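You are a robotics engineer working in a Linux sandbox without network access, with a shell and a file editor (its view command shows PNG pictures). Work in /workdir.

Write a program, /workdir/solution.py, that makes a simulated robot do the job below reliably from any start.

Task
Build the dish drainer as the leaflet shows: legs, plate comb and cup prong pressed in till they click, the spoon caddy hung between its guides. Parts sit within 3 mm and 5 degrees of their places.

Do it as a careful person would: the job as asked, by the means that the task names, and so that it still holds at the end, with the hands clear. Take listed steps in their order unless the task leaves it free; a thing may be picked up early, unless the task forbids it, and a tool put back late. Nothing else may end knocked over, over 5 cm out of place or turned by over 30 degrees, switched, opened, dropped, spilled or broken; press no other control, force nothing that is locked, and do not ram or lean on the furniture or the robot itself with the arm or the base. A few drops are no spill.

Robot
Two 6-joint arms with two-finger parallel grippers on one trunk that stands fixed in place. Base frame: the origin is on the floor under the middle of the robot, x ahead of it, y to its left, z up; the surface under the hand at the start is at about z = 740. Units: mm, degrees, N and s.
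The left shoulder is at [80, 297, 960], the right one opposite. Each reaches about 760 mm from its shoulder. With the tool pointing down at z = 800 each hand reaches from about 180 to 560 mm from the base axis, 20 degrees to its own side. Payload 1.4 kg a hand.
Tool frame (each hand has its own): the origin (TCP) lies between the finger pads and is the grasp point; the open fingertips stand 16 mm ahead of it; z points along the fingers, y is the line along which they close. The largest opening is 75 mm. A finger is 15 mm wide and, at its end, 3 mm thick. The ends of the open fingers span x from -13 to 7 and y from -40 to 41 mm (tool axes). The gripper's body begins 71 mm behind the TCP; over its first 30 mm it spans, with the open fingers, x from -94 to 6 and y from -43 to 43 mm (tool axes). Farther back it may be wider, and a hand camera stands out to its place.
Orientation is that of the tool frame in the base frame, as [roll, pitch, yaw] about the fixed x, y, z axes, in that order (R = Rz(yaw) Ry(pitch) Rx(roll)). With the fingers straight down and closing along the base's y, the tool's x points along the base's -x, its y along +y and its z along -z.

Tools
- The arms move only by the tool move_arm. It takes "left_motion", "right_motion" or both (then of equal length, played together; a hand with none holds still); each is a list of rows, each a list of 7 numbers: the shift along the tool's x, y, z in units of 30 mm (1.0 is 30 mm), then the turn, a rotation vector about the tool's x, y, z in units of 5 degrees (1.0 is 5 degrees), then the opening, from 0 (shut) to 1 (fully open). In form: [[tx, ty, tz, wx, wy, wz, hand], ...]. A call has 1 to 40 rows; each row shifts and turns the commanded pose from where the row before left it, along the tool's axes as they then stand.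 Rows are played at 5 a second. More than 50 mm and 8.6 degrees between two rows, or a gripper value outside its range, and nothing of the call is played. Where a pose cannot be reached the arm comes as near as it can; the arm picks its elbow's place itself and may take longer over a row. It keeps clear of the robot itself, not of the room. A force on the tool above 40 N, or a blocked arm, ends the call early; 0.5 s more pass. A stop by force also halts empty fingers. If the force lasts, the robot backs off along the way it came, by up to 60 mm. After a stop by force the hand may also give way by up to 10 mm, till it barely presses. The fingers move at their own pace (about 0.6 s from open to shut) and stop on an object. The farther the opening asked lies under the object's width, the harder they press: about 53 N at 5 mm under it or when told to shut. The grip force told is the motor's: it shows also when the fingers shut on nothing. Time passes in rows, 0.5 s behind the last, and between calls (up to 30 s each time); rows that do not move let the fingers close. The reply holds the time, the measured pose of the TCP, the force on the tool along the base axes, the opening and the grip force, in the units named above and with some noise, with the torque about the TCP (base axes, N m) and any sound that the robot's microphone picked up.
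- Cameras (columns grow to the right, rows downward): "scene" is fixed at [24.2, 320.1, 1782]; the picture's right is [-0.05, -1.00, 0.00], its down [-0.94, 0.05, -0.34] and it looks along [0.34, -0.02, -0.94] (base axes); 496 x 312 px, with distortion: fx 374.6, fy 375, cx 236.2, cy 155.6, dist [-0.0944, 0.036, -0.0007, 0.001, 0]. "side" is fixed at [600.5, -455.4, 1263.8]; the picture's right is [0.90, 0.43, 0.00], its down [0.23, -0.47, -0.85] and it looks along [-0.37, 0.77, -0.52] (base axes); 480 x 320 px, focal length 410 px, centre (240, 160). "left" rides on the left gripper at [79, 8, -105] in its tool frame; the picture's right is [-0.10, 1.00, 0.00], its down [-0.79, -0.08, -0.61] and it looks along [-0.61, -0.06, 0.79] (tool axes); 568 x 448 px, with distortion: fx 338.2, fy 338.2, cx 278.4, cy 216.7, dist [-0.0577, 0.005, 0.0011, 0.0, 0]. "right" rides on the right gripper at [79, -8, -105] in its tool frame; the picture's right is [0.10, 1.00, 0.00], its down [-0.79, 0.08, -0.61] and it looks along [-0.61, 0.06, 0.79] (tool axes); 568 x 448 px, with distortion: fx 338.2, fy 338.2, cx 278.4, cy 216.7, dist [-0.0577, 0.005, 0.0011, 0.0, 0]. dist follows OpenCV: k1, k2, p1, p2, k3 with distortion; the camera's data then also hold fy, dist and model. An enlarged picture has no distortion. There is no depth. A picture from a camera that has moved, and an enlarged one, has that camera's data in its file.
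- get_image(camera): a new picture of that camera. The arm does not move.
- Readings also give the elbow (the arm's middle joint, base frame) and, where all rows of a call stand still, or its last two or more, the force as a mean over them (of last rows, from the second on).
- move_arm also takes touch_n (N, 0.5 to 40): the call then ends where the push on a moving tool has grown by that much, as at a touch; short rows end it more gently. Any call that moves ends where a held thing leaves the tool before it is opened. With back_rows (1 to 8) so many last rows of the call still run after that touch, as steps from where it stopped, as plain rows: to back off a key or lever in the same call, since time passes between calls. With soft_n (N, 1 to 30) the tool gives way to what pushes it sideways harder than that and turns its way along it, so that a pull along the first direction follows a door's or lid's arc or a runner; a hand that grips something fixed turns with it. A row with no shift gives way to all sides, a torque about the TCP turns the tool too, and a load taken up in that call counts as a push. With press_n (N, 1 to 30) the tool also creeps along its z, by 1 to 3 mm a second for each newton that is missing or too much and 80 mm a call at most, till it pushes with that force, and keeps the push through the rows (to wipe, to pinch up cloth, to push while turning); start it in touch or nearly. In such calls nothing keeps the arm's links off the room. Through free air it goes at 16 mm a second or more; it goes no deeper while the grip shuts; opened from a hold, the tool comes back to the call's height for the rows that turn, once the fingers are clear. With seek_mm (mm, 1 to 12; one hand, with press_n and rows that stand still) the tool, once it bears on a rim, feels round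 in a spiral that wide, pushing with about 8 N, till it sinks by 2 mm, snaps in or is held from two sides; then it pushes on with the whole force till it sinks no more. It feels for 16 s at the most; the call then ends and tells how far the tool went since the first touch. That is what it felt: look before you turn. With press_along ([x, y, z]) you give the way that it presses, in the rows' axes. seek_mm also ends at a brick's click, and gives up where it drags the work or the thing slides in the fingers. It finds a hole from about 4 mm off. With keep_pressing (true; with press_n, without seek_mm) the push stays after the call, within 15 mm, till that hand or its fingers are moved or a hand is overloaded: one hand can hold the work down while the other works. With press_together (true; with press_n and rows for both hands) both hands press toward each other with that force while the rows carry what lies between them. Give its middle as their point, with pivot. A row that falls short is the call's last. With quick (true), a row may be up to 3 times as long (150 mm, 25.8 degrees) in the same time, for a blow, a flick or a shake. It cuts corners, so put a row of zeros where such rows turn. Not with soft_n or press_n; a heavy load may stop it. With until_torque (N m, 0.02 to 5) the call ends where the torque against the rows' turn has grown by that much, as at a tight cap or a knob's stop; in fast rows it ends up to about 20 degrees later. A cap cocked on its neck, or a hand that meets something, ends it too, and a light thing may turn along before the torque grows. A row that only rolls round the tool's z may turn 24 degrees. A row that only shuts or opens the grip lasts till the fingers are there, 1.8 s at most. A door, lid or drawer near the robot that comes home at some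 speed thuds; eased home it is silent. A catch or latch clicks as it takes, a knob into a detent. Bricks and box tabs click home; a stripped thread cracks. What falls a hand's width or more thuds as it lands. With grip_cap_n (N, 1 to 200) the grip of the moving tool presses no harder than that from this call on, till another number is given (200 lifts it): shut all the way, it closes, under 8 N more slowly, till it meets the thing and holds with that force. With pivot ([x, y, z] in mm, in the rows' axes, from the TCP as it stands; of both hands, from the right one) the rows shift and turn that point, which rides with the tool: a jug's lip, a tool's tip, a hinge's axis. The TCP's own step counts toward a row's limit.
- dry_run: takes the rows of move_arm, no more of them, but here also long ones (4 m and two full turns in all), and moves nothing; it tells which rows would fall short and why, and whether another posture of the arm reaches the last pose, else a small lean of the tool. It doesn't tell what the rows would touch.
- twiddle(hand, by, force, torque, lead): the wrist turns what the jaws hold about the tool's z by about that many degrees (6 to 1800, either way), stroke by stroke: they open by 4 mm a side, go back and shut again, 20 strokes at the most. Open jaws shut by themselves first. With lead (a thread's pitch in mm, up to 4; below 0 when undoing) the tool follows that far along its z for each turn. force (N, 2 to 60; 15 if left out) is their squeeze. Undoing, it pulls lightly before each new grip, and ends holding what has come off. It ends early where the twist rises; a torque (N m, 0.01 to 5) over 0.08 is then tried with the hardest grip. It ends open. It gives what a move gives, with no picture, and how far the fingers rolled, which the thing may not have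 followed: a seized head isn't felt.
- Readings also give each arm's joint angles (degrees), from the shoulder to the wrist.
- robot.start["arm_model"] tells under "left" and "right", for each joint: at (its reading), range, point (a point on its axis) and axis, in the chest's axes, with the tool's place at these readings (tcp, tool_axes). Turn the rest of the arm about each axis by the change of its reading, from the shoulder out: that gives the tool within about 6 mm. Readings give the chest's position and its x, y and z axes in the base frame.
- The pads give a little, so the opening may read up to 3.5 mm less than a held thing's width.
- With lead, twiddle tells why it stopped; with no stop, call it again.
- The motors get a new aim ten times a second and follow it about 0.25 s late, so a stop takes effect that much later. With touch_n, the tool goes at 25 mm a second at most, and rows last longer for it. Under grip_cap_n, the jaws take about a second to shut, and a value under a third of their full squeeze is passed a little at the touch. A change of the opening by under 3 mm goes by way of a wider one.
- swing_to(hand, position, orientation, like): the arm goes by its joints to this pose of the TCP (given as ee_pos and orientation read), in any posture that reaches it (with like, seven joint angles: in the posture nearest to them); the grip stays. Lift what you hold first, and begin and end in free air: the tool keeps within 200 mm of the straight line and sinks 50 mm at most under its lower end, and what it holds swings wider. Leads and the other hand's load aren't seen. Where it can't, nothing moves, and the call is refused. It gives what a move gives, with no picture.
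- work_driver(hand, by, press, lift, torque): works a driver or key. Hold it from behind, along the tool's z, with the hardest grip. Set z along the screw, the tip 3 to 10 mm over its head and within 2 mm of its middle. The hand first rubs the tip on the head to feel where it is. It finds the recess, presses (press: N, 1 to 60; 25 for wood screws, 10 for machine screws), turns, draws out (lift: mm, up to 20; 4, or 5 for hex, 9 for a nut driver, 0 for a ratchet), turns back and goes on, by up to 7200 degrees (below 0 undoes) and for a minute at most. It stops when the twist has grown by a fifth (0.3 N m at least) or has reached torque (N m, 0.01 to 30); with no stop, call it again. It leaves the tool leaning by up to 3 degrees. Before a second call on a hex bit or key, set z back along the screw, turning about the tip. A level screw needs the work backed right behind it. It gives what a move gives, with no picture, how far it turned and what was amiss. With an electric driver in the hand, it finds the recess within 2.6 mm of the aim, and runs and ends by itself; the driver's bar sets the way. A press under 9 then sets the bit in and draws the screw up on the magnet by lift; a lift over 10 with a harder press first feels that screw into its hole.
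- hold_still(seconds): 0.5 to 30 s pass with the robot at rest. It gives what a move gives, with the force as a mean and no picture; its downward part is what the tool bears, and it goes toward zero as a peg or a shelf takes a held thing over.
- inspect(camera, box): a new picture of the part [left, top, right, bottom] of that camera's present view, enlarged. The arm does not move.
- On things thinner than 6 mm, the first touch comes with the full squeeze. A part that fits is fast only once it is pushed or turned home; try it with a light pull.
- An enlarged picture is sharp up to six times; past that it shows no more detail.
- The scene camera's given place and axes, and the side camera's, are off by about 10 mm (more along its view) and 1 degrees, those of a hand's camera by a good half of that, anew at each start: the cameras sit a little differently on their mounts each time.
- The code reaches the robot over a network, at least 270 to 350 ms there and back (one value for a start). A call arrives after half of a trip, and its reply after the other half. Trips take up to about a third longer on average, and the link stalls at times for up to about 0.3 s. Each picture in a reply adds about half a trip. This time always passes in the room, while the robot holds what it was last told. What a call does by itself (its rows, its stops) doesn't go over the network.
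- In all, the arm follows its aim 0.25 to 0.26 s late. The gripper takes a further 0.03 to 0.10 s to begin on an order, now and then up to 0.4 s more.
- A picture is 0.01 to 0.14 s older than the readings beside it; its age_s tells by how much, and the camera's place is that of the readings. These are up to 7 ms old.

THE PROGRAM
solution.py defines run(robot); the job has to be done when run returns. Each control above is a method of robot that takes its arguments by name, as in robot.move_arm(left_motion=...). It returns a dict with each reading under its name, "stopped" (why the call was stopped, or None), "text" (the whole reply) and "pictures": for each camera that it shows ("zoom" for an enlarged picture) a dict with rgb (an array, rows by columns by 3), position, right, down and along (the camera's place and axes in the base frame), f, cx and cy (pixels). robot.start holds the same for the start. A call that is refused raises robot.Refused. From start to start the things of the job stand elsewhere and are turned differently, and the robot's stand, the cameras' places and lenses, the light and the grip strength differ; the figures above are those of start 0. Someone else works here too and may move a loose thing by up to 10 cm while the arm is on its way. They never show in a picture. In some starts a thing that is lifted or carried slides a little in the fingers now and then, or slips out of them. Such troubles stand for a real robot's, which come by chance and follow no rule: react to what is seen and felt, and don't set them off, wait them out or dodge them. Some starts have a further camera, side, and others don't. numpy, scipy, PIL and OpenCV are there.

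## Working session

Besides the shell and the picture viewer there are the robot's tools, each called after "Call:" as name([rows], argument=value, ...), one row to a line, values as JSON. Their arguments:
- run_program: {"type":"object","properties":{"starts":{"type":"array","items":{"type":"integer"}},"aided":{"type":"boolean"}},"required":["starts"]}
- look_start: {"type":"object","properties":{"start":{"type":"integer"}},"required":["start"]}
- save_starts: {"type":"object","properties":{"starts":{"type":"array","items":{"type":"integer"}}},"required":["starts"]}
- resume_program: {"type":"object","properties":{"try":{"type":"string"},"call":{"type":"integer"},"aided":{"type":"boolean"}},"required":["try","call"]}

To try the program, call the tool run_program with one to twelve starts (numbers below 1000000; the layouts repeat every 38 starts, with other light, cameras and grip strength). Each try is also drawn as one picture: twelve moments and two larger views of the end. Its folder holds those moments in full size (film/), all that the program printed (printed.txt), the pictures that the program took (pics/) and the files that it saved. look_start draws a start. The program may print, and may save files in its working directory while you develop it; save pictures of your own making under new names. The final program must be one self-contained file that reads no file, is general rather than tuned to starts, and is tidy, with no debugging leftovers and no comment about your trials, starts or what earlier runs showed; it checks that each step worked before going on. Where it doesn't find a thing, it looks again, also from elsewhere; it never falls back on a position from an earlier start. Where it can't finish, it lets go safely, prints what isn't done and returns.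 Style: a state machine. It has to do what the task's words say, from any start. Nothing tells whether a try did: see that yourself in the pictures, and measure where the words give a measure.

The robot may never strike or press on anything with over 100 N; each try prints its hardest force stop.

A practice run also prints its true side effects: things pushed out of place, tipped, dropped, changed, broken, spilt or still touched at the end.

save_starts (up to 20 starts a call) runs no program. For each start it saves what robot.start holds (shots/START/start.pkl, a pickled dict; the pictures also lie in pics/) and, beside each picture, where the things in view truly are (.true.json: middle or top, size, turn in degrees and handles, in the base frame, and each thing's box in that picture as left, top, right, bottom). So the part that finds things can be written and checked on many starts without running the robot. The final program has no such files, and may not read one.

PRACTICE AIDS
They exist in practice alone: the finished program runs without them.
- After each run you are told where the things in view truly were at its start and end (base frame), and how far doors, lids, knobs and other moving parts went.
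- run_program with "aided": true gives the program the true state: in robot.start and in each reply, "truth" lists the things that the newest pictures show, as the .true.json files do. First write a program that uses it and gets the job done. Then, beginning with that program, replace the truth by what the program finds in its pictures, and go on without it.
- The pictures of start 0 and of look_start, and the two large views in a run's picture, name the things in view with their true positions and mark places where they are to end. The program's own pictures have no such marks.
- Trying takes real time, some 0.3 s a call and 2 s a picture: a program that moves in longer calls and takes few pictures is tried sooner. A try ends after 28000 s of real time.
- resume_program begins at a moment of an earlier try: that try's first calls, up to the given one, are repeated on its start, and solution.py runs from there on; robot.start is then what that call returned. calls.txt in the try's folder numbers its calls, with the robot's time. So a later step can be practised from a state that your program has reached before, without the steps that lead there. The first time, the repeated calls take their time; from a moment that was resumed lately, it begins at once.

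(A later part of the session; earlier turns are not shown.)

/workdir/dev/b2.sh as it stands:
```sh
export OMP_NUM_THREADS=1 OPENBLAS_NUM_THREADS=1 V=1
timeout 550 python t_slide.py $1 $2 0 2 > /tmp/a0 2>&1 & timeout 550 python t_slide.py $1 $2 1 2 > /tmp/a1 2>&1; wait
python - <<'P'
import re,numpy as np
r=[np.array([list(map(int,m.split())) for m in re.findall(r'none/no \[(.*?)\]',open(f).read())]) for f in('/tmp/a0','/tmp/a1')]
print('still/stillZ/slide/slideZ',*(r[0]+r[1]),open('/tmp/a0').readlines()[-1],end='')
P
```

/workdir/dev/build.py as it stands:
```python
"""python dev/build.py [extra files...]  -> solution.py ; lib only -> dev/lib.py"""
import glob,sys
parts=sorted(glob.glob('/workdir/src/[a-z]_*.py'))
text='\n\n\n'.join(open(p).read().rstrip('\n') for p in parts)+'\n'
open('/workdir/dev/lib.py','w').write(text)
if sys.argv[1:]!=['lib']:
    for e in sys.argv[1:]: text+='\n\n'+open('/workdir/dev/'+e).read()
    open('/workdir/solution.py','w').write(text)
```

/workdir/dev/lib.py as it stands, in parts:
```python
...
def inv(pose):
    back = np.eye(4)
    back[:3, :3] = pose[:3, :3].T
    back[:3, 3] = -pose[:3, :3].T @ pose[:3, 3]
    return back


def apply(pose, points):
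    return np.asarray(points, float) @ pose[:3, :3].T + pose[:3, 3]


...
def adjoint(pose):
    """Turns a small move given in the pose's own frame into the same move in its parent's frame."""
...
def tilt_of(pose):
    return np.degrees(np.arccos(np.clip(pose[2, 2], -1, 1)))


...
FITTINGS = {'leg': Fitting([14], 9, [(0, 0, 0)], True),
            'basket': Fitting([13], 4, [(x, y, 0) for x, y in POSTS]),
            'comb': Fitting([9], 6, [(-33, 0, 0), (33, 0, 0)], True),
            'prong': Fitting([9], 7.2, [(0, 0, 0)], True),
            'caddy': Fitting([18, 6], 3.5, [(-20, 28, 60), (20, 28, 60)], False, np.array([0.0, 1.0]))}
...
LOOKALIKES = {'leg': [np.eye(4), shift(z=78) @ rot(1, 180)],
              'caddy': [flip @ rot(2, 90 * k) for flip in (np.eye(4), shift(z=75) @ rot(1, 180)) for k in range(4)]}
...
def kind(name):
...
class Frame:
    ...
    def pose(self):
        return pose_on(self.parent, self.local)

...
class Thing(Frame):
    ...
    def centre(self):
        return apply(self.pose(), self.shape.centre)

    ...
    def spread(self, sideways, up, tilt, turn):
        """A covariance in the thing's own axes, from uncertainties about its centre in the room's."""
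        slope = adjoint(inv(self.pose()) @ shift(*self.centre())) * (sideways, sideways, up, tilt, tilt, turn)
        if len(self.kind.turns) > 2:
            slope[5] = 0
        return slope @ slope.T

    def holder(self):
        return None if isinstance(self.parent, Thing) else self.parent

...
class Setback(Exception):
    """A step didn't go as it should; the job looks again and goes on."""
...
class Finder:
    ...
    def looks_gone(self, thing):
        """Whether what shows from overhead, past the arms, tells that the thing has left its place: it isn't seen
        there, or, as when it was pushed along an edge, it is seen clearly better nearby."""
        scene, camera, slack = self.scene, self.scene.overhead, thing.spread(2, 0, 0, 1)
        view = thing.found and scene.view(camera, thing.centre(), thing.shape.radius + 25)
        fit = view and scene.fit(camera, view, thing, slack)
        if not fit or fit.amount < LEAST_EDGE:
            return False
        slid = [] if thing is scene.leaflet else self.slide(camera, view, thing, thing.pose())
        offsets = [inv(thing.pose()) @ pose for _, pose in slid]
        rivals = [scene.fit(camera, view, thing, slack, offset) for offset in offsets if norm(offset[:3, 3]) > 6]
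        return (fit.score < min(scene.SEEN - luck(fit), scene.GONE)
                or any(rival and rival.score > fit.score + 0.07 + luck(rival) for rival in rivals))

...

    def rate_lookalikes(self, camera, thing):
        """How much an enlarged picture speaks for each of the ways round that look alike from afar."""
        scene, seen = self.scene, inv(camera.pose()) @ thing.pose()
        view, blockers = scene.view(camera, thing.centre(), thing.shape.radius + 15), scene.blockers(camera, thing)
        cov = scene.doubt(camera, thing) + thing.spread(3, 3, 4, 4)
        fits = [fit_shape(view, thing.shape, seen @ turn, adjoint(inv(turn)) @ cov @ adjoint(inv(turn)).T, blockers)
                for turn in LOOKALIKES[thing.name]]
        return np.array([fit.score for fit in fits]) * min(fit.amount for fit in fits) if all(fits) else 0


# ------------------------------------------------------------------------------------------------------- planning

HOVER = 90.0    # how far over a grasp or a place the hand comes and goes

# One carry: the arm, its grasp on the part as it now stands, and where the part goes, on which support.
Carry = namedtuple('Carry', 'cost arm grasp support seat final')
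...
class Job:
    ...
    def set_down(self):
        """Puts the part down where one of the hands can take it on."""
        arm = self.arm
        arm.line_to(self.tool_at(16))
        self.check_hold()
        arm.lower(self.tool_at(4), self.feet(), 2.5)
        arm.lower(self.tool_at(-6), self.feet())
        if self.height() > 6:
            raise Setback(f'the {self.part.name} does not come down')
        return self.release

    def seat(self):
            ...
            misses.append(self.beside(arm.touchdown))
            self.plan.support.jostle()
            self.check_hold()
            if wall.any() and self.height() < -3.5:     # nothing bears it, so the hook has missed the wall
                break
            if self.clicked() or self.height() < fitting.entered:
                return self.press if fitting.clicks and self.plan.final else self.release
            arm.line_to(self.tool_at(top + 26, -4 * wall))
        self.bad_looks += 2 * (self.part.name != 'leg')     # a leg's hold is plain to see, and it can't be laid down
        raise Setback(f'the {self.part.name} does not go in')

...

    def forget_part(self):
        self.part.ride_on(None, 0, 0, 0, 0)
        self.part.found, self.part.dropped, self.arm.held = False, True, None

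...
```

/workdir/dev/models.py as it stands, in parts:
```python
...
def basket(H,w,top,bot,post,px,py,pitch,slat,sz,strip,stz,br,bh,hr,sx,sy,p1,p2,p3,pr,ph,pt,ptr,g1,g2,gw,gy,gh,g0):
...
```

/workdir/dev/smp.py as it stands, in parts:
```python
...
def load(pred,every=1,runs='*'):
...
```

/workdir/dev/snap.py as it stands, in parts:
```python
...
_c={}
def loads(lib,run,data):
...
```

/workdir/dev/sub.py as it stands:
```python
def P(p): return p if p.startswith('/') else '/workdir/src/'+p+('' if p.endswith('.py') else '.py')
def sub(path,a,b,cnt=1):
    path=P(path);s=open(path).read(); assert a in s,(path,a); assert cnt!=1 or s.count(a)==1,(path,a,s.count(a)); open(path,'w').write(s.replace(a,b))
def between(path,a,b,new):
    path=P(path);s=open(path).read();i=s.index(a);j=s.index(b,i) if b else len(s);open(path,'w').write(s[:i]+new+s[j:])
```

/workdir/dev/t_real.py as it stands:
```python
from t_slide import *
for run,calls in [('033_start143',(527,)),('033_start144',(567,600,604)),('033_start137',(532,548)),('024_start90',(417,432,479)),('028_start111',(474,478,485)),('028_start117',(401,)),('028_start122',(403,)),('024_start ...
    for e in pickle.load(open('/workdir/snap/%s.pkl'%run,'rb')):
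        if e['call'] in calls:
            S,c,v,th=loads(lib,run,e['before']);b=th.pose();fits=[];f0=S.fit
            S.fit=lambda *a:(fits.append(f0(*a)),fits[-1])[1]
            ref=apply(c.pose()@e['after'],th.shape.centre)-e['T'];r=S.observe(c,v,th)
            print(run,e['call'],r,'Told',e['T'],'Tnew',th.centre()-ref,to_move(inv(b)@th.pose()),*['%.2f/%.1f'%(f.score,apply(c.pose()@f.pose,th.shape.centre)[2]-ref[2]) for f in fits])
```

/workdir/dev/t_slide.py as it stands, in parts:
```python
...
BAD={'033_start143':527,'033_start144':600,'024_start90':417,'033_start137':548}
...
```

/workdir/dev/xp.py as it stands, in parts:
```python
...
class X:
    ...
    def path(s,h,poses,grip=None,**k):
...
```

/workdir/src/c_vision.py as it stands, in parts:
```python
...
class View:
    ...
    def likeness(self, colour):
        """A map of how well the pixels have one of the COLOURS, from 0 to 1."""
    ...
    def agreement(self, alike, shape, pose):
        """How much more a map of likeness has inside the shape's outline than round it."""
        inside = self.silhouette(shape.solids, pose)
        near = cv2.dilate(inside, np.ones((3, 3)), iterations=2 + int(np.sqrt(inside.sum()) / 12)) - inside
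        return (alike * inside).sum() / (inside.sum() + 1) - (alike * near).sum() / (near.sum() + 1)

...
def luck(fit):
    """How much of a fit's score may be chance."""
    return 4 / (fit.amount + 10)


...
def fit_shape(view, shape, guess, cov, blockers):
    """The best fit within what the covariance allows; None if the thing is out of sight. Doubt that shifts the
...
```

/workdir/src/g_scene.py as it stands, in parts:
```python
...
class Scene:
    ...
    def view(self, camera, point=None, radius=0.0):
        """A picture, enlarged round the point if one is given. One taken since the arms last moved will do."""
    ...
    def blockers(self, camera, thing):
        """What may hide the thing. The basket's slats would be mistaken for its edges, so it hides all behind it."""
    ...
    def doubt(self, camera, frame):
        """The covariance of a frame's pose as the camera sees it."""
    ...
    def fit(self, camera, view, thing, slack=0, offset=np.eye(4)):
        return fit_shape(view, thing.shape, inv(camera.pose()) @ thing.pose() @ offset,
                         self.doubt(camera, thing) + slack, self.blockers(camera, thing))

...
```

```bash
cd /workdir/dev; cat > e_.py <<'E'
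from sub import *
sub('h_find','''        return (fit.score < min(scene.SEEN - luck(fit), scene.GONE)
                or any(rival and rival.score > fit.score + 0.07 + luck(rival) for rival in rivals))''','''        return (fit.score < min(scene.SEEN - 2 * luck(fit), scene.GONE)
                or any(rival and rival.score > fit.score + 0.07 + 2 * luck(rival) for rival in rivals))''')
E
python e_.py; python build.py lib; cat > t_vote.py <<'E'
from t_slide import *
out=[]
for f in sorted(glob.glob('/workdir/snap/look/*.pkl')):
    run=os.path.basename(f)[:-4];L=[e for e in pickle.load(open(f,'rb'))]
    for e in L:
        F,c,th=loads(lib,run,e['state']);S=F.scene;seen=inv(c.pose())@th.pose();view=c.views[-1];bl=S.blockers(c,th)
        cov=S.doubt(c,th)+th.spread(3,3,4,4)
        fits=[fit_shape(view,th.shape,seen@t,adjoint(inv(t))@cov@adjoint(inv(t)).T,bl) for t in LOOKALIKES[th.name]]
        if not all(fits): continue
        al=view.likeness(th.kind.colour)
        out.append(dict(run=run,call=e['call'],name=th.name,s=np.array([x.score for x in fits]),a=np.array([x.amount for x in fits]),g=np.array([view.agreement(al,th.shape,x.pose) for x in fits]),poses=[c.pose()@x.pose for x in fits],cam=[x.pose for x in fits],true=e['true'],rgb=view.rgb,view=view))
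pickle.dump([{k:v for k,v in o.items() if k not in('view',)} for o in out],open('/tmp/votes.pkl','wb'));print(len(out),out[-1]['true'])
E
```

```text
(no output)
```

```bash
cd /workdir/dev; export OMP_NUM_THREADS=1 OPENBLAS_NUM_THREADS=1; sed -i "s/^BAD={/BAD={'034_start153':668,/" t_slide.py; sed -i "s/for run,calls in \[/for run,calls in [('034_start153',(668,670)),/" t_real.py; timeout 400 python t_vote.py & python t_real.py | cut -c1-170; wait; bash b2.sh caddy 1; cat /tmp/a0 /tmp/a1 | grep start | head -30
```

```text
034_start153 668 True Told [-19.7   8.8  -7.7] Tnew [-16.8   5.7  -0.5] [ 0.2  0.4 -0.2  0.3  0.   0. ] 0.40/-0.5 0.40/-0.8 0.40/-1.0 0.47/-7.6 0.28/-10.1
034_start153 670 True Told [-21.1  15.9  -4.4] Tnew [-21.1  15.9  -4.4] [ 0.1 -0.5  0.4  0.2 -0.2  0. ] 0.53/-4.1 0.41/-0.5 0.54/-3.9 0.18/-17.3 0.19/-22.8
033_start143 527 True Told [ -4.2 -12.6  -8.3] Tnew [-4.  -8.7  1.4] [-0.1 -0.1 -0.   0.   0.   0. ] 0.46/1.3 0.48/1.6 0.47/1.6 0.34/-13.6 0.38/-13.8
033_start144 567 True Told [  1.8 -13.2  -0.5] Tnew [  1.8 -13.1  -0.4] [ 0.1  2.7 -0.4  0.  -0.   0.1] 0.51/-0.5 0.52/-0.5 0.51/-0.6 0.40/-0.7 0.26/-9.3
033_start144 600 True Told [  2.4 -12.    3.7] Tnew [  2.4 -10.2   0.8] [-0.6 -0.3 -3.  -0.  -0.4 -0.1] 0.21/2.6 0.48/0.8 0.48/0.8 0.40/0.7 0.40/-8.2
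033_start144 604 True Told [  1.4 -16.7  -5.5] Tnew [  2.5 -13.1   2.9] [ 0.1 -0.  -0.  -0.  -0.1 -0. ] 0.50/2.8 0.61/-5.7 0.60/-5.7 0.60/-5.8 0.52/-5.9
033_start137 532 True Told [ 0.3 -5.6  3.2] Tnew [ 0.4 -5.7  3.1] [-0.4 -4.1 -3.  -3.4  0.3 -0.3] 0.19/5.4 0.40/3.0 0.39/2.8 0.37/1.3 0.21/0.9
033_start137 548 True Told [-1.9 -7.   6.2] Tnew [ 0.  -6.2 -0. ] [ 1.6 -4.2 -5.9 -3.4 -1.   0.6] 0.18/6.1 0.36/0.3 0.37/0.1 0.43/-0.0 0.22/-0.2
024_start90 417 True Told [ 5.2 -3.5  5.8] Tnew [ 4.2 -2.8  0.3] [-1.8  0.4 -5.4 -0.5  1.2  0.3] 0.30/5.6 0.44/1.3 0.44/1.0 0.46/0.3 0.32/-10.4
024_start90 432 True Told [ 6.9 -4.8  6.5] Tnew [ 5.8 -3.6  0.7] [-1.8  0.9 -5.7 -0.5  1.1  0.5] 0.29/6.2 0.49/0.7 0.49/0.5 0.49/0.3 0.32/-5.8
024_start90 479 True Told [ 6.3 -6.5  2.2] Tnew [ 6.  -4.7  1.7] [-0.7 -0.3 -7.  -0.3  0.5  0. ] 0.29/8.3 0.45/1.7 0.46/1.4 0.45/1.3 0.37/0.6
028_start111 474 True Told [  1.4 -16.5   5.1] Tnew [  1.4 -16.5   5.1] [-0.   0.1  0.   0.1  0.  -0. ] 0.47/5.2 0.42/2.2 0.49/2.1 0.44/2.1 0.33/-16.2
028_start111 478 True Told [  0.8 -16.9   3.6] Tnew [  1.  -16.6   0.9] [-0.2 -0.6 -2.6 -1.6  0.3  0.2] 0.42/3.7 0.43/1.0 0.51/0.9 0.45/0.8 0.26/-19.4
028_start111 485 True Told [  0.8 -15.5   2.3] Tnew [  1.3 -15.2   1.8] [ 0.3  0.7 -6.7 -1.3 -0.1 -0. ] 0.26/8.6 0.42/1.9 0.48/2.1 0.50/1.8 0.36/1.7
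028_start117 401 True Told [-7.2 -9.4 -0.6] Tnew [-7.3 -9.3 -0.5] [ 0.9  3.9 -0.4  1.   0.2  0.1] 0.49/-0.6 0.49/-0.7 0.49/-0.8 0.38/-0.8 0.25/-19.6
028_start122 403 True Told [-16.    0.3   0.3] Tnew [-16.1   0.3   0.3] [ 0.2  3.9 -0.2  0.8  0.3  0.1] 0.50/0.2 0.51/0.1 0.51/0.1 0.37/0.1 0.26/-17.5
024_start91 427 True Told [-1.4  1.4  1.5] Tnew [0.1 0.9 1.3] [-1.3  2.8 -0.6  1.   0.1  0.2] 0.47/1.1 0.47/0.8 0.48/0.7 0.39/0.6 0.14/-6.2
024_start91 466 True Told [-5.4  0.7  0.6] Tnew [-4.1  0.7  0.2] [-1.3  0.4 -1.3  1.4  0.9 -0.9] 0.46/1.6 0.57/0.2 0.56/0.0 0.44/-0.3 0.16/-21.8
028_start121 361 True Told [-3.1 -5.   1.9] Tnew [-3.1 -5.   1.8] [-0.1  3.7 -9.3  2.4 -0.3  0.1] 0.28/11.7 0.54/1.8 0.54/1.7 0.55/1.6 0.53/1.5
033_start139 608 True Told [  1.2 -11.5   0.7] Tnew [  1.1 -11.5   0.6] [ 0.4  1.1 -0.   0.3  0.5  0.1] 0.41/0.6 0.41/0.6 0.41/0.5 0.27/0.3 0.23/-20.3
168 {'name': 'spoon caddy', 'centre': [416.0, -233.0, 782.0], 'size': [56.0, 58.0, 75.0], 'yaw': -90.0, 'tilt': 0, 'foot_top_z': [744.0, 819.0]}
still/stillZ/slide/slideZ [296   2   0   0] [114   0   0   0] [285  13   0   0] [105   9   0   0] cpu/case 0.46
024_start91 427 grip  lean 24 w55 d 0.0 a 0.0 True [2.7 0.3 0.4]
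024_start91 427 grip  lean 24 w55 d 7.1 a -2.4 True [2.9 0.7 0.5]
024_start91 429 carry  lean 25 w55 d 4.0 a -2.0 True [3.5 1.  0.6]
025_start94 463 set_down  lean 10 w55 d 3.2 a 1.4 True [0.3 2.6 1.3]
025_start94 501 seat Z lean 34 w2 d 12.7 a -3.5 True [2.8 1.  0.7]
025_start94 510 seat Z lean 35 w2 d 2.6 a 6.9 True [3.  1.1 0.8]
025_start94 529 seat Z lean 35 w2 d 12.8 a 4.3 True [2.9 1.  0.8]
025_start94 541 seat Z lean 34 w2 d 10.6 a -1.7 True [2.8 1.  0.7]
028_start111 474 carry  lean 30 w55 d 7.8 a -0.1 True [1.9 3.5 1.3]
028_start111 478 seat  lean 30 w55 d 0.0 a -0.0 True [1.  3.5 1.7]
028_start111 478 seat  lean 30 w55 d 10.7 a -0.6 True [0.9 3.4 1.7]
028_start117 401 grip  lean 28 w55 d 7.1 a -2.4 True [2.6 3.4 1.2]
028_start119 391 grip  lean 9 w55 d 4.7 a -1.6 True [1.2 2.7 0.7]
033_start144 580 seat Z lean 40 w55 d 7.7 a -0.3 True [3.1 0.6 0.3]
033_start144 589 seat Z lean 40 w55 d 8.2 a -0.5 True [3.1 0.6 0.3]
034_start153 575 grip  lean 133 w49 d 11.3 a 6.3 True [2.2 3.1 3.4]
034_start153 626 carry  lean 125 w55 d 8.2 a 0.4 True [3.5 3.1 4.2]
034_start153 629 set_down  lean 125 w55 d 12.1 a -3.7 True [3.6 3.3 4.5]
028_start110 494 seat  lean 47 w2 d 2.6 a 6.9 True [ 0.6  9.5 12. ]
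028_start122 403 grip  lean 28 w55 d 2.6 a -2.5 True [2.7 3.4 1.3]
033_start139 608 grip  lean 24 w55 d 11.2 a -1.5 True [3.  4.2 1.3]
034_start148 520 seat Z lean 34 w2 d 10.7 a -1.0 True [2.6 0.9 0.8]
034_start148 548 seat Z lean 35 w2 d 6.1 a 4.4 True [2.6 0.8 0.8]
034_start148 578 seat Z lean 35 w2 d 3.7 a -0.3 True [2.5 0.7 0.8]
```

```bash
cd /workdir/dev; cat > t_cz.py <<'E'
"""caddy: error of believed caddy-vs-basket offset along the wall (truth rounded to 1 mm), and what free refits of both say"""
from t_slide import *
from snap import _c
for f in sorted(glob.glob('/workdir/snap/*.pkl'))[int(sys.argv[1])::2]:
    run=os.path.basename(f)[:-4];rows={0:[],1:[]}
    for e in pickle.load(open(f,'rb')):
        if e['name']=='caddy' and e['state']=='seat' and e['call']<BAD.get(run,9999) and len(rows[e['zoom']])<4:
            S,c,v,th=loads(lib,run,e['before']);tr={t['name']:np.array(t['centre']) for t in _c['rec']['log'][e['call']-1][2]['truth']}
            if 'drainer basket' not in tr or 'spoon caddy' not in tr: continue
            R=S.basket.pose()[:3,:3];true=tr['spoon caddy']-tr['drainer basket']
            slope=adjoint(inv(th.local))*(2,.7,2,1,2.5,1);fit=S.fit(c,v,th,slope@slope.T);ft=np.mean(FITTINGS['caddy'].feet,0)
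            rows[e['zoom']].append([((th.centre()-S.basket.centre()-true)@R)[0],((apply(c.pose()@fit.pose,ft)-apply(th.pose(),ft))@R)[0]])
            info='w%2.0f lean %2.0f view %s'%(th.holder().width,180-tilt_of(th.local),(inv(th.pose())@c.pose())[:3,2])
    if rows[0] and rows[1]: print(run,info,'full',np.mean(rows[0],0),'zoom',np.mean(rows[1],0),len(rows[1])//2)
E
export OMP_NUM_THREADS=1 OPENBLAS_NUM_THREADS=1; (python t_cz.py 0 > /tmp/a0 & python t_cz.py 1 > /tmp/a1; wait); cat /tmp/a0 /tmp/a1 | sort -k2,5
```

```text
025_start103 w 2 lean  9 view [-0.1 -0.7 -0.7] full [ 0.8 -0. ] zoom [0.9 0. ] 1
025_start93 w 2 lean 10 view [ 0.7 -0.1 -0.7] full [1.4 0. ] zoom [ 1.2 -0.6] 1
025_start98 w 2 lean 10 view [-0.  -0.7 -0.7] full [ 1.1 -0. ] zoom [1.  0.1] 1
028_start114 w 2 lean 16 view [ 0.8 -0.1 -0.6] full [0.8 0. ] zoom [ 0.9 -0.9] 1
028_start115 w 2 lean 24 view [-0.1  0.9 -0.5] full [1.9 0. ] zoom [ 1.1 -0.5] 1
028_start120 w 2 lean 24 view [ 0.1  0.9 -0.5] full [0.1 0.3] zoom [-0.1 -1. ] 1
024_start91 w 2 lean 25 view [-0.  -0.9 -0.5] full [0.4 0.1] zoom [-0.6  0. ] 1
033_start138 w 2 lean 29 view [ 0.9  0.1 -0.4] full [4.2 0.5] zoom [ 4.  -0.9] 2
033_start140 w 2 lean 29 view [-0.9 -0.1 -0.4] full [0.1 0. ] zoom [0.2 1.8] 2
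025_start102 w 2 lean 30 view [-0.9 -0.1 -0.4] full [-0.2 -0.7] zoom [ 0.3 -0.1] 1
025_start94 w 2 lean 34 view [ 0.9 -0.1 -0.3] full [1.7 0. ] zoom [ 1.9 -2.8] 2
025_start100 w 2 lean 35 view [ 0.9  0.1 -0.3] full [-0.7  0.4] zoom [-1.  -1.1] 2
028_start100 w 2 lean 35 view [ 0.9  0.1 -0.3] full [-0.9  0.5] zoom [-1.2 -0.8] 2
028_start110 w 2 lean 35 view [ 1.   0.1 -0.3] full [8.9 0.6] zoom [ 8.5 -0.4] 2
034_start148 w 2 lean 35 view [ 1.   0.1 -0.3] full [ 2. -0.] zoom [ 1.5 -2. ] 2
024_start88 w55 lean  0 view [-0.  -0.6 -0.8] full [ 1.4 -0.2] zoom [ 1.7 -0.2] 1
025_start99 w55 lean  0 view [-0.1 -0.6 -0.8] full [-1.8  0. ] zoom [-0.7  0. ] 1
033_start136 w55 lean  1 view [-0.  -0.6 -0.8] full [ 0.3 -0. ] zoom [0.9 0.1] 1
025_start97 w55 lean  7 view [-0.  -0.7 -0.7] full [-1.6  0. ] zoom [-2.3 -0.1] 1
028_start121 w55 lean  7 view [-0.1 -0.7 -0.7] full [-0.7 -0.1] zoom [-0.3 -0. ] 1
025_start101 w55 lean  8 view [ 0.   0.7 -0.7] full [5.3 0. ] zoom [ 4.1 -0.4] 1
028_start116 w55 lean  8 view [ 0.1  0.7 -0.7] full [0.4 0.2] zoom [-0.2 -0.1] 1
028_start118 w55 lean  8 view [-0.1 -0.7 -0.7] full [ 0.2 -0. ] zoom [ 0.1 -0. ] 1
024_start89 w55 lean  9 view [-0.1  0.7 -0.7] full [-0.5  0.1] zoom [-0.1 -0.1] 2
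025_start96 w55 lean 10 view [ 0.1  0.7 -0.7] full [ 2.7 -0.1] zoom [2.1 0.1] 1
025_start104 w55 lean 16 view [-0.   0.8 -0.6] full [-2.1  0.5] zoom [-2.1  0.7] 1
025_start95 w55 lean 24 view [ 0.1  0.9 -0.5] full [-0.8 -0.1] zoom [-0.7 -0.3] 1
033_start139 w55 lean 25 view [ 0.1  0.9 -0.5] full [0.3 0. ] zoom [ 0.1 -0.3] 1
024_start81 w55 lean 28 view [-0.1 -0.9 -0.4] full [ 0.4 -0.1] zoom [ 0.9 -0.2] 2
028_start119 w55 lean 28 view [-0.  -0.9 -0.4] full [-0.4 -0.2] zoom [-0.1 -0.2] 2
028_start117 w55 lean 29 view [-0.1  0.9 -0.4] full [ 1.4 -0.3] zoom [1.4 0.2] 1
028_start122 w55 lean 29 view [-0.   0.9 -0.4] full [-1.5 -0.4] zoom [-1.4  0.2] 1
028_start111 w55 lean 30 view [-0.1  0.9 -0.4] full [-2.5  0.1] zoom [-1.4  0.1] 2
024_start92 w55 lean 34 view [ 0.1  1.  -0.3] full [-1.4  0.3] zoom [-1.3  0.1] 1
033_start144 w55 lean 40 view [-0.1  1.  -0.2] full [ 1.6 -0.5] zoom [ 1.6 -0.6] 1
```

```bash
cd /workdir/dev; cat > t_vote2.py <<'E'
import pickle,numpy as np
from lib import *
np.set_printoptions(precision=2,suppress=True,linewidth=200)
V=[v for v in pickle.load(open('/tmp/votes.pkl','rb')) if v['name']=='caddy'];G=[]
for v in V:
    if G and G[-1][0]['run']==v['run'] and v['call']-G[-1][-1]['call']<6: G[-1].append(v)
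    else: G.append([v])
rules={'old':lambda v:v['s']*v['a'].min(),'.15':lambda v:(v['s']-.15)*v['a'],'.25':lambda v:(v['s']-.25)*v['a'],'.35':lambda v:(v['s']-.35)*v['a'],'.25g':lambda v:(v['s']-.25)*v['a']+v['g']*v['a'].min()*.7}
for g in G:
    t=g[-1]['true'];o=''
    for n,r in rules.items():
        w=sum(map(r,g));k=np.argsort(-w);o+=' | %s %d>%d %3.0f'%(n,k[0],k[1],w[k[0]]-w[k[1]])
    print(g[0]['run'][:3],g[0]['run'][9:],g[0]['call'],len(g),t and t['tilt'],o)
E
python t_vote2.py
```

```text
025 100 33 3 0  | old 0>6  34 | .15 0>2 137 | .25 0>6 128 | .35 0>6 100 | .25g 0>6 137
025 101 33 3 0  | old 4>0  19 | .15 4>6  84 | .25 4>6  86 | .35 4>0  77 | .25g 4>6 118
025 102 31 3 0  | old 0>4  11 | .15 0>2  92 | .25 0>4  91 | .35 0>4  69 | .25g 0>4 129
025 103 32 3 0  | old 0>4  28 | .15 0>2  83 | .25 0>2  88 | .35 0>4  67 | .25g 0>5 117
025 104 33 3 0  | old 0>4  15 | .15 0>2 104 | .25 0>4 100 | .35 0>4  77 | .25g 0>4 139
025 93 34 3 0  | old 0>4  21 | .15 0>2  60 | .25 0>2  68 | .35 0>4  58 | .25g 0>2 107
025 94 30 3 0  | old 6>4  45 | .15 6>4  78 | .25 6>4  77 | .35 6>4  76 | .25g 6>4 108
025 95 32 3 0  | old 0>4  42 | .15 0>2 100 | .25 0>2 101 | .35 0>2 101 | .25g 0>2 136
025 96 31 3 0  | old 0>4  33 | .15 0>2  85 | .25 0>2  88 | .35 0>2  91 | .25g 0>2 127
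025 97 32 3 0  | old 0>4  14 | .15 0>2  85 | .25 0>4  88 | .35 0>4  67 | .25g 0>4 123
025 98 31 3 0  | old 0>4  20 | .15 0>2  93 | .25 0>2  93 | .35 0>4  72 | .25g 0>5 121
025 99 33 3 0  | old 0>6  41 | .15 0>2  98 | .25 0>2  99 | .35 0>4  83 | .25g 0>4 117
026 106 33 3 0  | old 0>4  32 | .15 0>2 133 | .25 0>4 114 | .35 0>4  93 | .25g 0>4 138
026 106 499 3 90  | old 0>2  50 | .15 0>6  30 | .25 0>6  42 | .35 0>6  54 | .25g 0>6  61
027 111 32 3 0  | old 6>4  49 | .15 6>4 105 | .25 6>4 103 | .35 6>4 100 | .25g 6>4 134
027 60 31 3 0  | old 6>2  23 | .15 6>4  84 | .25 6>4  87 | .35 6>4  91 | .25g 6>4 120
027 60 471 3 0  | old 0>4  33 | .15 0>2  95 | .25 0>2  96 | .35 0>2  98 | .25g 0>2 133
028 100 33 3 0  | old 0>6  27 | .15 0>2 128 | .25 0>2 125 | .35 0>6  95 | .25g 0>6 134
028 110 32 3 0  | old 0>4  38 | .15 0>2  78 | .25 0>2  81 | .35 0>2  84 | .25g 0>2 116
028 111 32 3 0  | old 6>2  34 | .15 6>4  90 | .25 6>4  89 | .35 6>4  88 | .25g 6>4 122
028 114 34 3 0  | old 0>4  17 | .15 0>2  71 | .25 0>2  75 | .35 0>4  77 | .25g 0>2 108
028 115 32 3 0  | old 0>4  45 | .15 0>2  92 | .25 0>2  93 | .35 0>2  94 | .25g 0>2 126
028 116 31 3 0  | old 0>4  29 | .15 0>2  82 | .25 0>2  85 | .35 0>4  82 | .25g 0>2 123
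028 117 33 3 0  | old 0>4  37 | .15 0>2  86 | .25 0>2  88 | .35 0>2  90 | .25g 0>2 125
028 118 33 3 0  | old 0>4  12 | .15 0>2  50 | .25 0>2  57 | .35 0>4  63 | .25g 0>2 100
028 119 36 3 0  | old 0>4  26 | .15 0>2  68 | .25 0>2  75 | .35 0>2  83 | .25g 0>2 109
028 120 33 3 0  | old 0>4  26 | .15 0>2  80 | .25 0>2  84 | .35 0>2  88 | .25g 0>2 120
028 121 33 3 0  | old 0>4  25 | .15 0>2  78 | .25 0>2  81 | .35 0>4  80 | .25g 0>2 120
028 122 32 3 0  | old 0>4  37 | .15 0>2  91 | .25 0>2  92 | .35 0>2  93 | .25g 0>2 132
033 136 30 3 0  | old 6>2   5 | .15 6>4  81 | .25 6>4  81 | .35 6>2  58 | .25g 6>4 121
033 136 52 3 0  | old 4>0   8 | .15 0>4  88 | .25 0>4  64 | .35 0>4  41 | .25g 0>4 102
033 136 531 3 81  | old 0>4  27 | .15 4>0   2 | .25 0>4   7 | .35 0>4  15 | .25g 0>4   7
033 137 32 3 0  | old 0>2  45 | .15 0>2  85 | .25 0>2  83 | .35 0>2  82 | .25g 0>2 102
033 137 182 3 0  | old 0>4  42 | .15 0>2  85 | .25 0>2  84 | .35 0>2  83 | .25g 0>2 103
033 137 563 3 90  | old 0>2  25 | .15 0>2  40 | .25 0>2  37 | .35 0>2  34 | .25g 0>2  59
033 137 683 3 90  | old 0>4  36 | .15 0>4  38 | .25 0>4  41 | .35 0>4  45 | .25g 0>4  62
033 140 33 3 0  | old 6>2  22 | .15 6>4  70 | .25 6>4  76 | .35 6>2  69 | .25g 6>4 112
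033 143 30 3 0  | old 4>0  14 | .15 4>6  93 | .25 4>6  94 | .35 4>0  77 | .25g 4>6 128
033 143 116 3 0  | old 0>4  14 | .15 0>2  83 | .25 0>2  86 | .35 0>4  86 | .25g 0>2 121
033 143 211 3 0  | old 6>2  15 | .15 6>4  83 | .25 6>4  87 | .35 6>2  76 | .25g 6>4 120
033 143 582 3 180  | old 0>2  20 | .15 0>2  45 | .25 0>2  41 | .35 0>2  36 | .25g 0>2  49
033 144 32 3 0  | old 0>6  41 | .15 0>2  89 | .25 0>2  88 | .35 0>2  87 | .25g 0>2 121
033 144 175 3 0  | old 0>6  42 | .15 0>2  96 | .25 0>2  95 | .35 0>2  94 | .25g 0>2 131
033 144 544 3 0  | old 0>6  27 | .15 0>2  73 | .25 0>2  75 | .35 0>6  69 | .25g 0>2 109
033 144 691 3 90  | old 2>0   4 | .15 0>2  26 | .25 0>2  17 | .35 0>2   8 | .25g 0>2  25
033 144 794 3 90  | old 0>4  39 | .15 0>4  50 | .25 0>4  53 | .35 0>4  56 | .25g 0>4  74
034 150 31 3 0  | old 0>4  24 | .15 0>2  84 | .25 0>2  88 | .35 0>4  86 | .25g 0>2 119
034 150 545 3 81  | old 0>4   7 | .15 4>6  43 | .25 4>0  33 | .35 4>0  22 | .25g 4>0  32
034 150 589 3 81  | old 4>0  23 | .15 0>4  22 | .25 0>4   6 | .35 4>0  10 | .25g 0>4  10
034 153 31 3 0  | old 0>4  35 | .15 0>2  84 | .25 0>2  83 | .35 0>2  82 | .25g 0>2 113
034 153 551 3 84  | old 0>3  21 | .15 0>4   3 | .25 0>4  15 | .35 0>4  27 | .25g 0>4  28
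034 153 598 3 180  | old 0>2  42 | .15 0>2  20 | .25 0>2  27 | .35 0>2  34 | .25g 0>2  31
034 153 642 3 81  | old 0>4   6 | .15 0>4   2 | .25 0>4   4 | .35 0>4   7 | .25g 0>4   5
034 153 805 3 0  | old 0>4  15 | .15 0>2  85 | .25 0>2  87 | .35 0>4  66 | .25g 0>2 122
```

```bash
cd /workdir/dev; cat >> t_vote2.py <<'E'
print()
sh=kind('caddy').shape
for g in G:
    t=g[-1]['true']
    if t and 45<t['tilt']<135:
        w=sum(map(rules['.25g'],g));k=w.argmax();p0=g[-1]['poses'][0]
        print(g[0]['run'],g[0]['call'],t['tilt'],k,'tilt %.0f'%tilt_of(g[-1]['poses'][k]),'y up %.1f'%g[-1]['poses'][k][2,1],w.round(),np.array([apply(p0@T,sh.corners)[:,2].min()-apply(p0,sh.corners)[:,2].min() for T in LOOKALIKES['caddy']]).round())
E
python t_vote2.py | tail -10
```

```text
026_start106 499 90 0 tilt 90 y up 0.0 [337. 241. 259. 199. 271. 220. 276. 216.] [ 0. -5.  0.  3.  0.  3.  0. -5.]
033_start136 531 81 0 tilt 81 y up -1.0 [363. 282. 292. 301. 356. 302. 332. 292.] [ 0. -3.  0. -3. -8. -3.  0. -3.]
033_start137 563 90 0 tilt 90 y up 0.0 [328. 262. 269. 214. 230. 211. 255. 237.] [ 0. -5.  0.  3. -0.  3. -0. -5.]
033_start137 683 90 0 tilt 90 y up -0.0 [377. 283. 291. 252. 315. 260. 292. 267.] [ 0. -5.  0.  3.  0.  3.  0. -5.]
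033_start144 691 90 0 tilt 91 y up 1.0 [352. 253. 327. 266. 262. 261. 283. 244.] [ 0. -3. -8. -3.  0. -3. -7. -3.]
033_start144 794 90 0 tilt 89 y up -0.0 [382. 265. 287. 284. 308. 264. 283. 257.] [ 0.  3.  0. -5.  0. -5.  0.  3.]
034_start150 545 81 4 tilt 98 y up -1.0 [316. 241. 244. 234. 348. 269. 294. 261.] [ 0. -3.  0. -3. -8. -3.  0. -3.]
034_start150 589 81 0 tilt 80 y up -1.0 [354. 241. 302. 255. 344. 265. 275. 262.] [ 0. -3.  0. -3. -8. -3.  0. -3.]
034_start153 551 84 0 tilt 86 y up -0.0 [303. 205. 240. 260. 275. 231. 256. 196.] [ 0.  3.  0. -1.  0. -5.  0.  3.]
034_start153 642 81 0 tilt 81 y up -1.0 [340. 278. 297. 265. 335. 262. 311. 284.] [ 0. -3.  0. -3. -8. -3.  0. -3.]
```

```bash
cd /workdir/dev; cat > e_.py <<'E'
from sub import *
between('h_find','    def rate_lookalikes(',None,'''    def rate_lookalikes(self, camera, thing):
        """How much an enlarged picture speaks for each of the ways round that look alike from afar. None speaks for
        one that would reach into the floor."""
        scene, seen, turns = self.scene, inv(camera.pose()) @ thing.pose(), LOOKALIKES[thing.name]
        view, blockers = scene.view(camera, thing.centre(), thing.shape.radius + 15), scene.blockers(camera, thing)
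        cov, alike = scene.doubt(camera, thing) + thing.spread(3, 3, 4, 4), view.likeness(thing.kind.colour)
        fits = [fit_shape(view, thing.shape, seen @ turn, adjoint(inv(turn)) @ cov @ adjoint(inv(turn)).T, blockers)
                for turn in turns]
        if not all(fits):
            return 0
        edges = np.array([(fit.score - 0.25) * fit.amount for fit in fits])
        colour = np.array([view.agreement(alike, thing.shape, fit.pose) for fit in fits])
        lowest = np.array([apply(thing.pose() @ turn, thing.shape.corners)[:, 2].min() for turn in turns])
        return (edges + 0.7 * colour * min(fit.amount for fit in fits)) * (lowest > np.median(lowest) - 4)
''')
sub('j_job','''            raise Setback(f'the {self.part.name} does not come down')
''','''            self.distrust_hold()
            raise Setback(f'the {self.part.name} does not come down')
''')
sub('j_job','''        self.bad_looks += 2 * (self.part.name != 'leg')     # a leg's hold is plain to see, and it can't be laid down
''','''        self.distrust_hold()
''')
sub('j_job','''    def forget_part(self):''','''    def distrust_hold(self):
        """Has the part laid down and taken anew. A leg's hold is plain to see, and a leg would fall over."""
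        self.bad_looks += 2 * (self.part.name != 'leg')

    def forget_part(self):''')
E
python e_.py; python build.py lib; cat > t_vote3.py <<'E'
from t_slide import *
for f in sorted(glob.glob('/workdir/snap/look/*.pkl'))[-8:]+['/workdir/snap/look/027_start60.pkl']:
    run=os.path.basename(f)[:-4];o=[]
    L=pickle.load(open(f,'rb'))
    for k in range(0,len(L),3):
        w=0
        for e in L[k:k+3]:
            F,c,th=loads(lib,run,e['state']);F.scene.view=lambda *a:c.views[-1];w=w+F.rate_lookalikes(c,th)
        o.append('%s@%d %d+%d(old %d)'%(th.name,e['call'],w.argmax(),np.diff(np.sort(w))[-1],np.argmax(sum(e['res'] for e in L[k:k+3]))))
    print(run,*o)
E
timeout 500 python t_vote3.py
```

```text
028_start122 caddy@38 0+131(old 0)
033_start136 caddy@36 6+120(old 6) caddy@58 0+101(old 4) caddy@537 0+30(old 0)
033_start137 caddy@38 0+101(old 0) caddy@188 0+103(old 0) caddy@569 0+58(old 0) caddy@689 0+62(old 0)
033_start140 caddy@39 6+111(old 6)
033_start143 caddy@36 4+128(old 4) caddy@122 0+120(old 0) caddy@217 6+120(old 6) caddy@588 0+49(old 0)
033_start144 caddy@38 0+121(old 0) caddy@181 0+130(old 0) caddy@550 0+108(old 0) caddy@697 0+85(old 2) caddy@800 0+73(old 0)
034_start150 caddy@37 0+119(old 0) caddy@551 0+21(old 0) caddy@595 0+52(old 4)
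034_start153 caddy@37 0+112(old 0) caddy@557 0+28(old 0) caddy@604 0+31(old 0) caddy@648 0+29(old 0) caddy@811 0+121(old 0)
027_start60 caddy@37 6+120(old 6) leg@79 0+75(old 0) caddy@477 0+132(old 0)
```

```bash
cd /workdir/dev; python build.py; cp ../solution.py final_035.py; awk 'length>120' ../solution.py; python -m pyflakes ../solution.py 2>&1 | head; grep -n "open(\|print(\|truth\|/workdir" ../solution.py; wc -l ../solution.py; sed -n 1,40p ../solution.py
```

```text
python3.13: No module named pyflakes
1611:                print(f'{state.__name__}: {trouble}')
1617:        print('Not fitted: ' + ', '.join(left) if left else 'The dish drainer is built.')
2044 ../solution.py
"""Builds the dish drainer: legs into the pan, basket onto the legs, then plate comb, cup prong and spoon caddy.

Things are found by colour and located by fitting their edges in the pictures. One Kalman filter holds their poses
together with the errors of the arms and cameras. The state machine at the end of the file does the job.
Units: mm, degrees, N. A pose is a 4x4 matrix; a "move" is a shift and a rotation vector, six numbers.
"""
import itertools
from collections import Counter, namedtuple
from contextlib import suppress
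from functools import lru_cache
from operator import itemgetter

import cv2
import numpy as np
from scipy import ndimage
from scipy.linalg import block_diag
from scipy.spatial import ConvexHull
from scipy.spatial.transform import Rotation

TABLE = 740.0
AREA = np.array([[150, -560], [1000, 900]])     # the corners of the ground on which things are sought


# ---------------------------------------------------------------------------------------------------------- poses

def rot(axis, degrees):
    """A turn about a coordinate axis (0, 1 or 2)."""
    c, s = np.cos(np.radians(degrees)), np.sin(np.radians(degrees))
    i, j = (axis + 1) % 3, (axis + 2) % 3
    pose = np.eye(4)
    pose[i, i], pose[i, j], pose[j, i], pose[j, j] = c, -s, s, c
    return pose


def shift(x=0.0, y=0.0, z=0.0):
    pose = np.eye(4)
    pose[:3, 3] = x, y, z
    return pose
```

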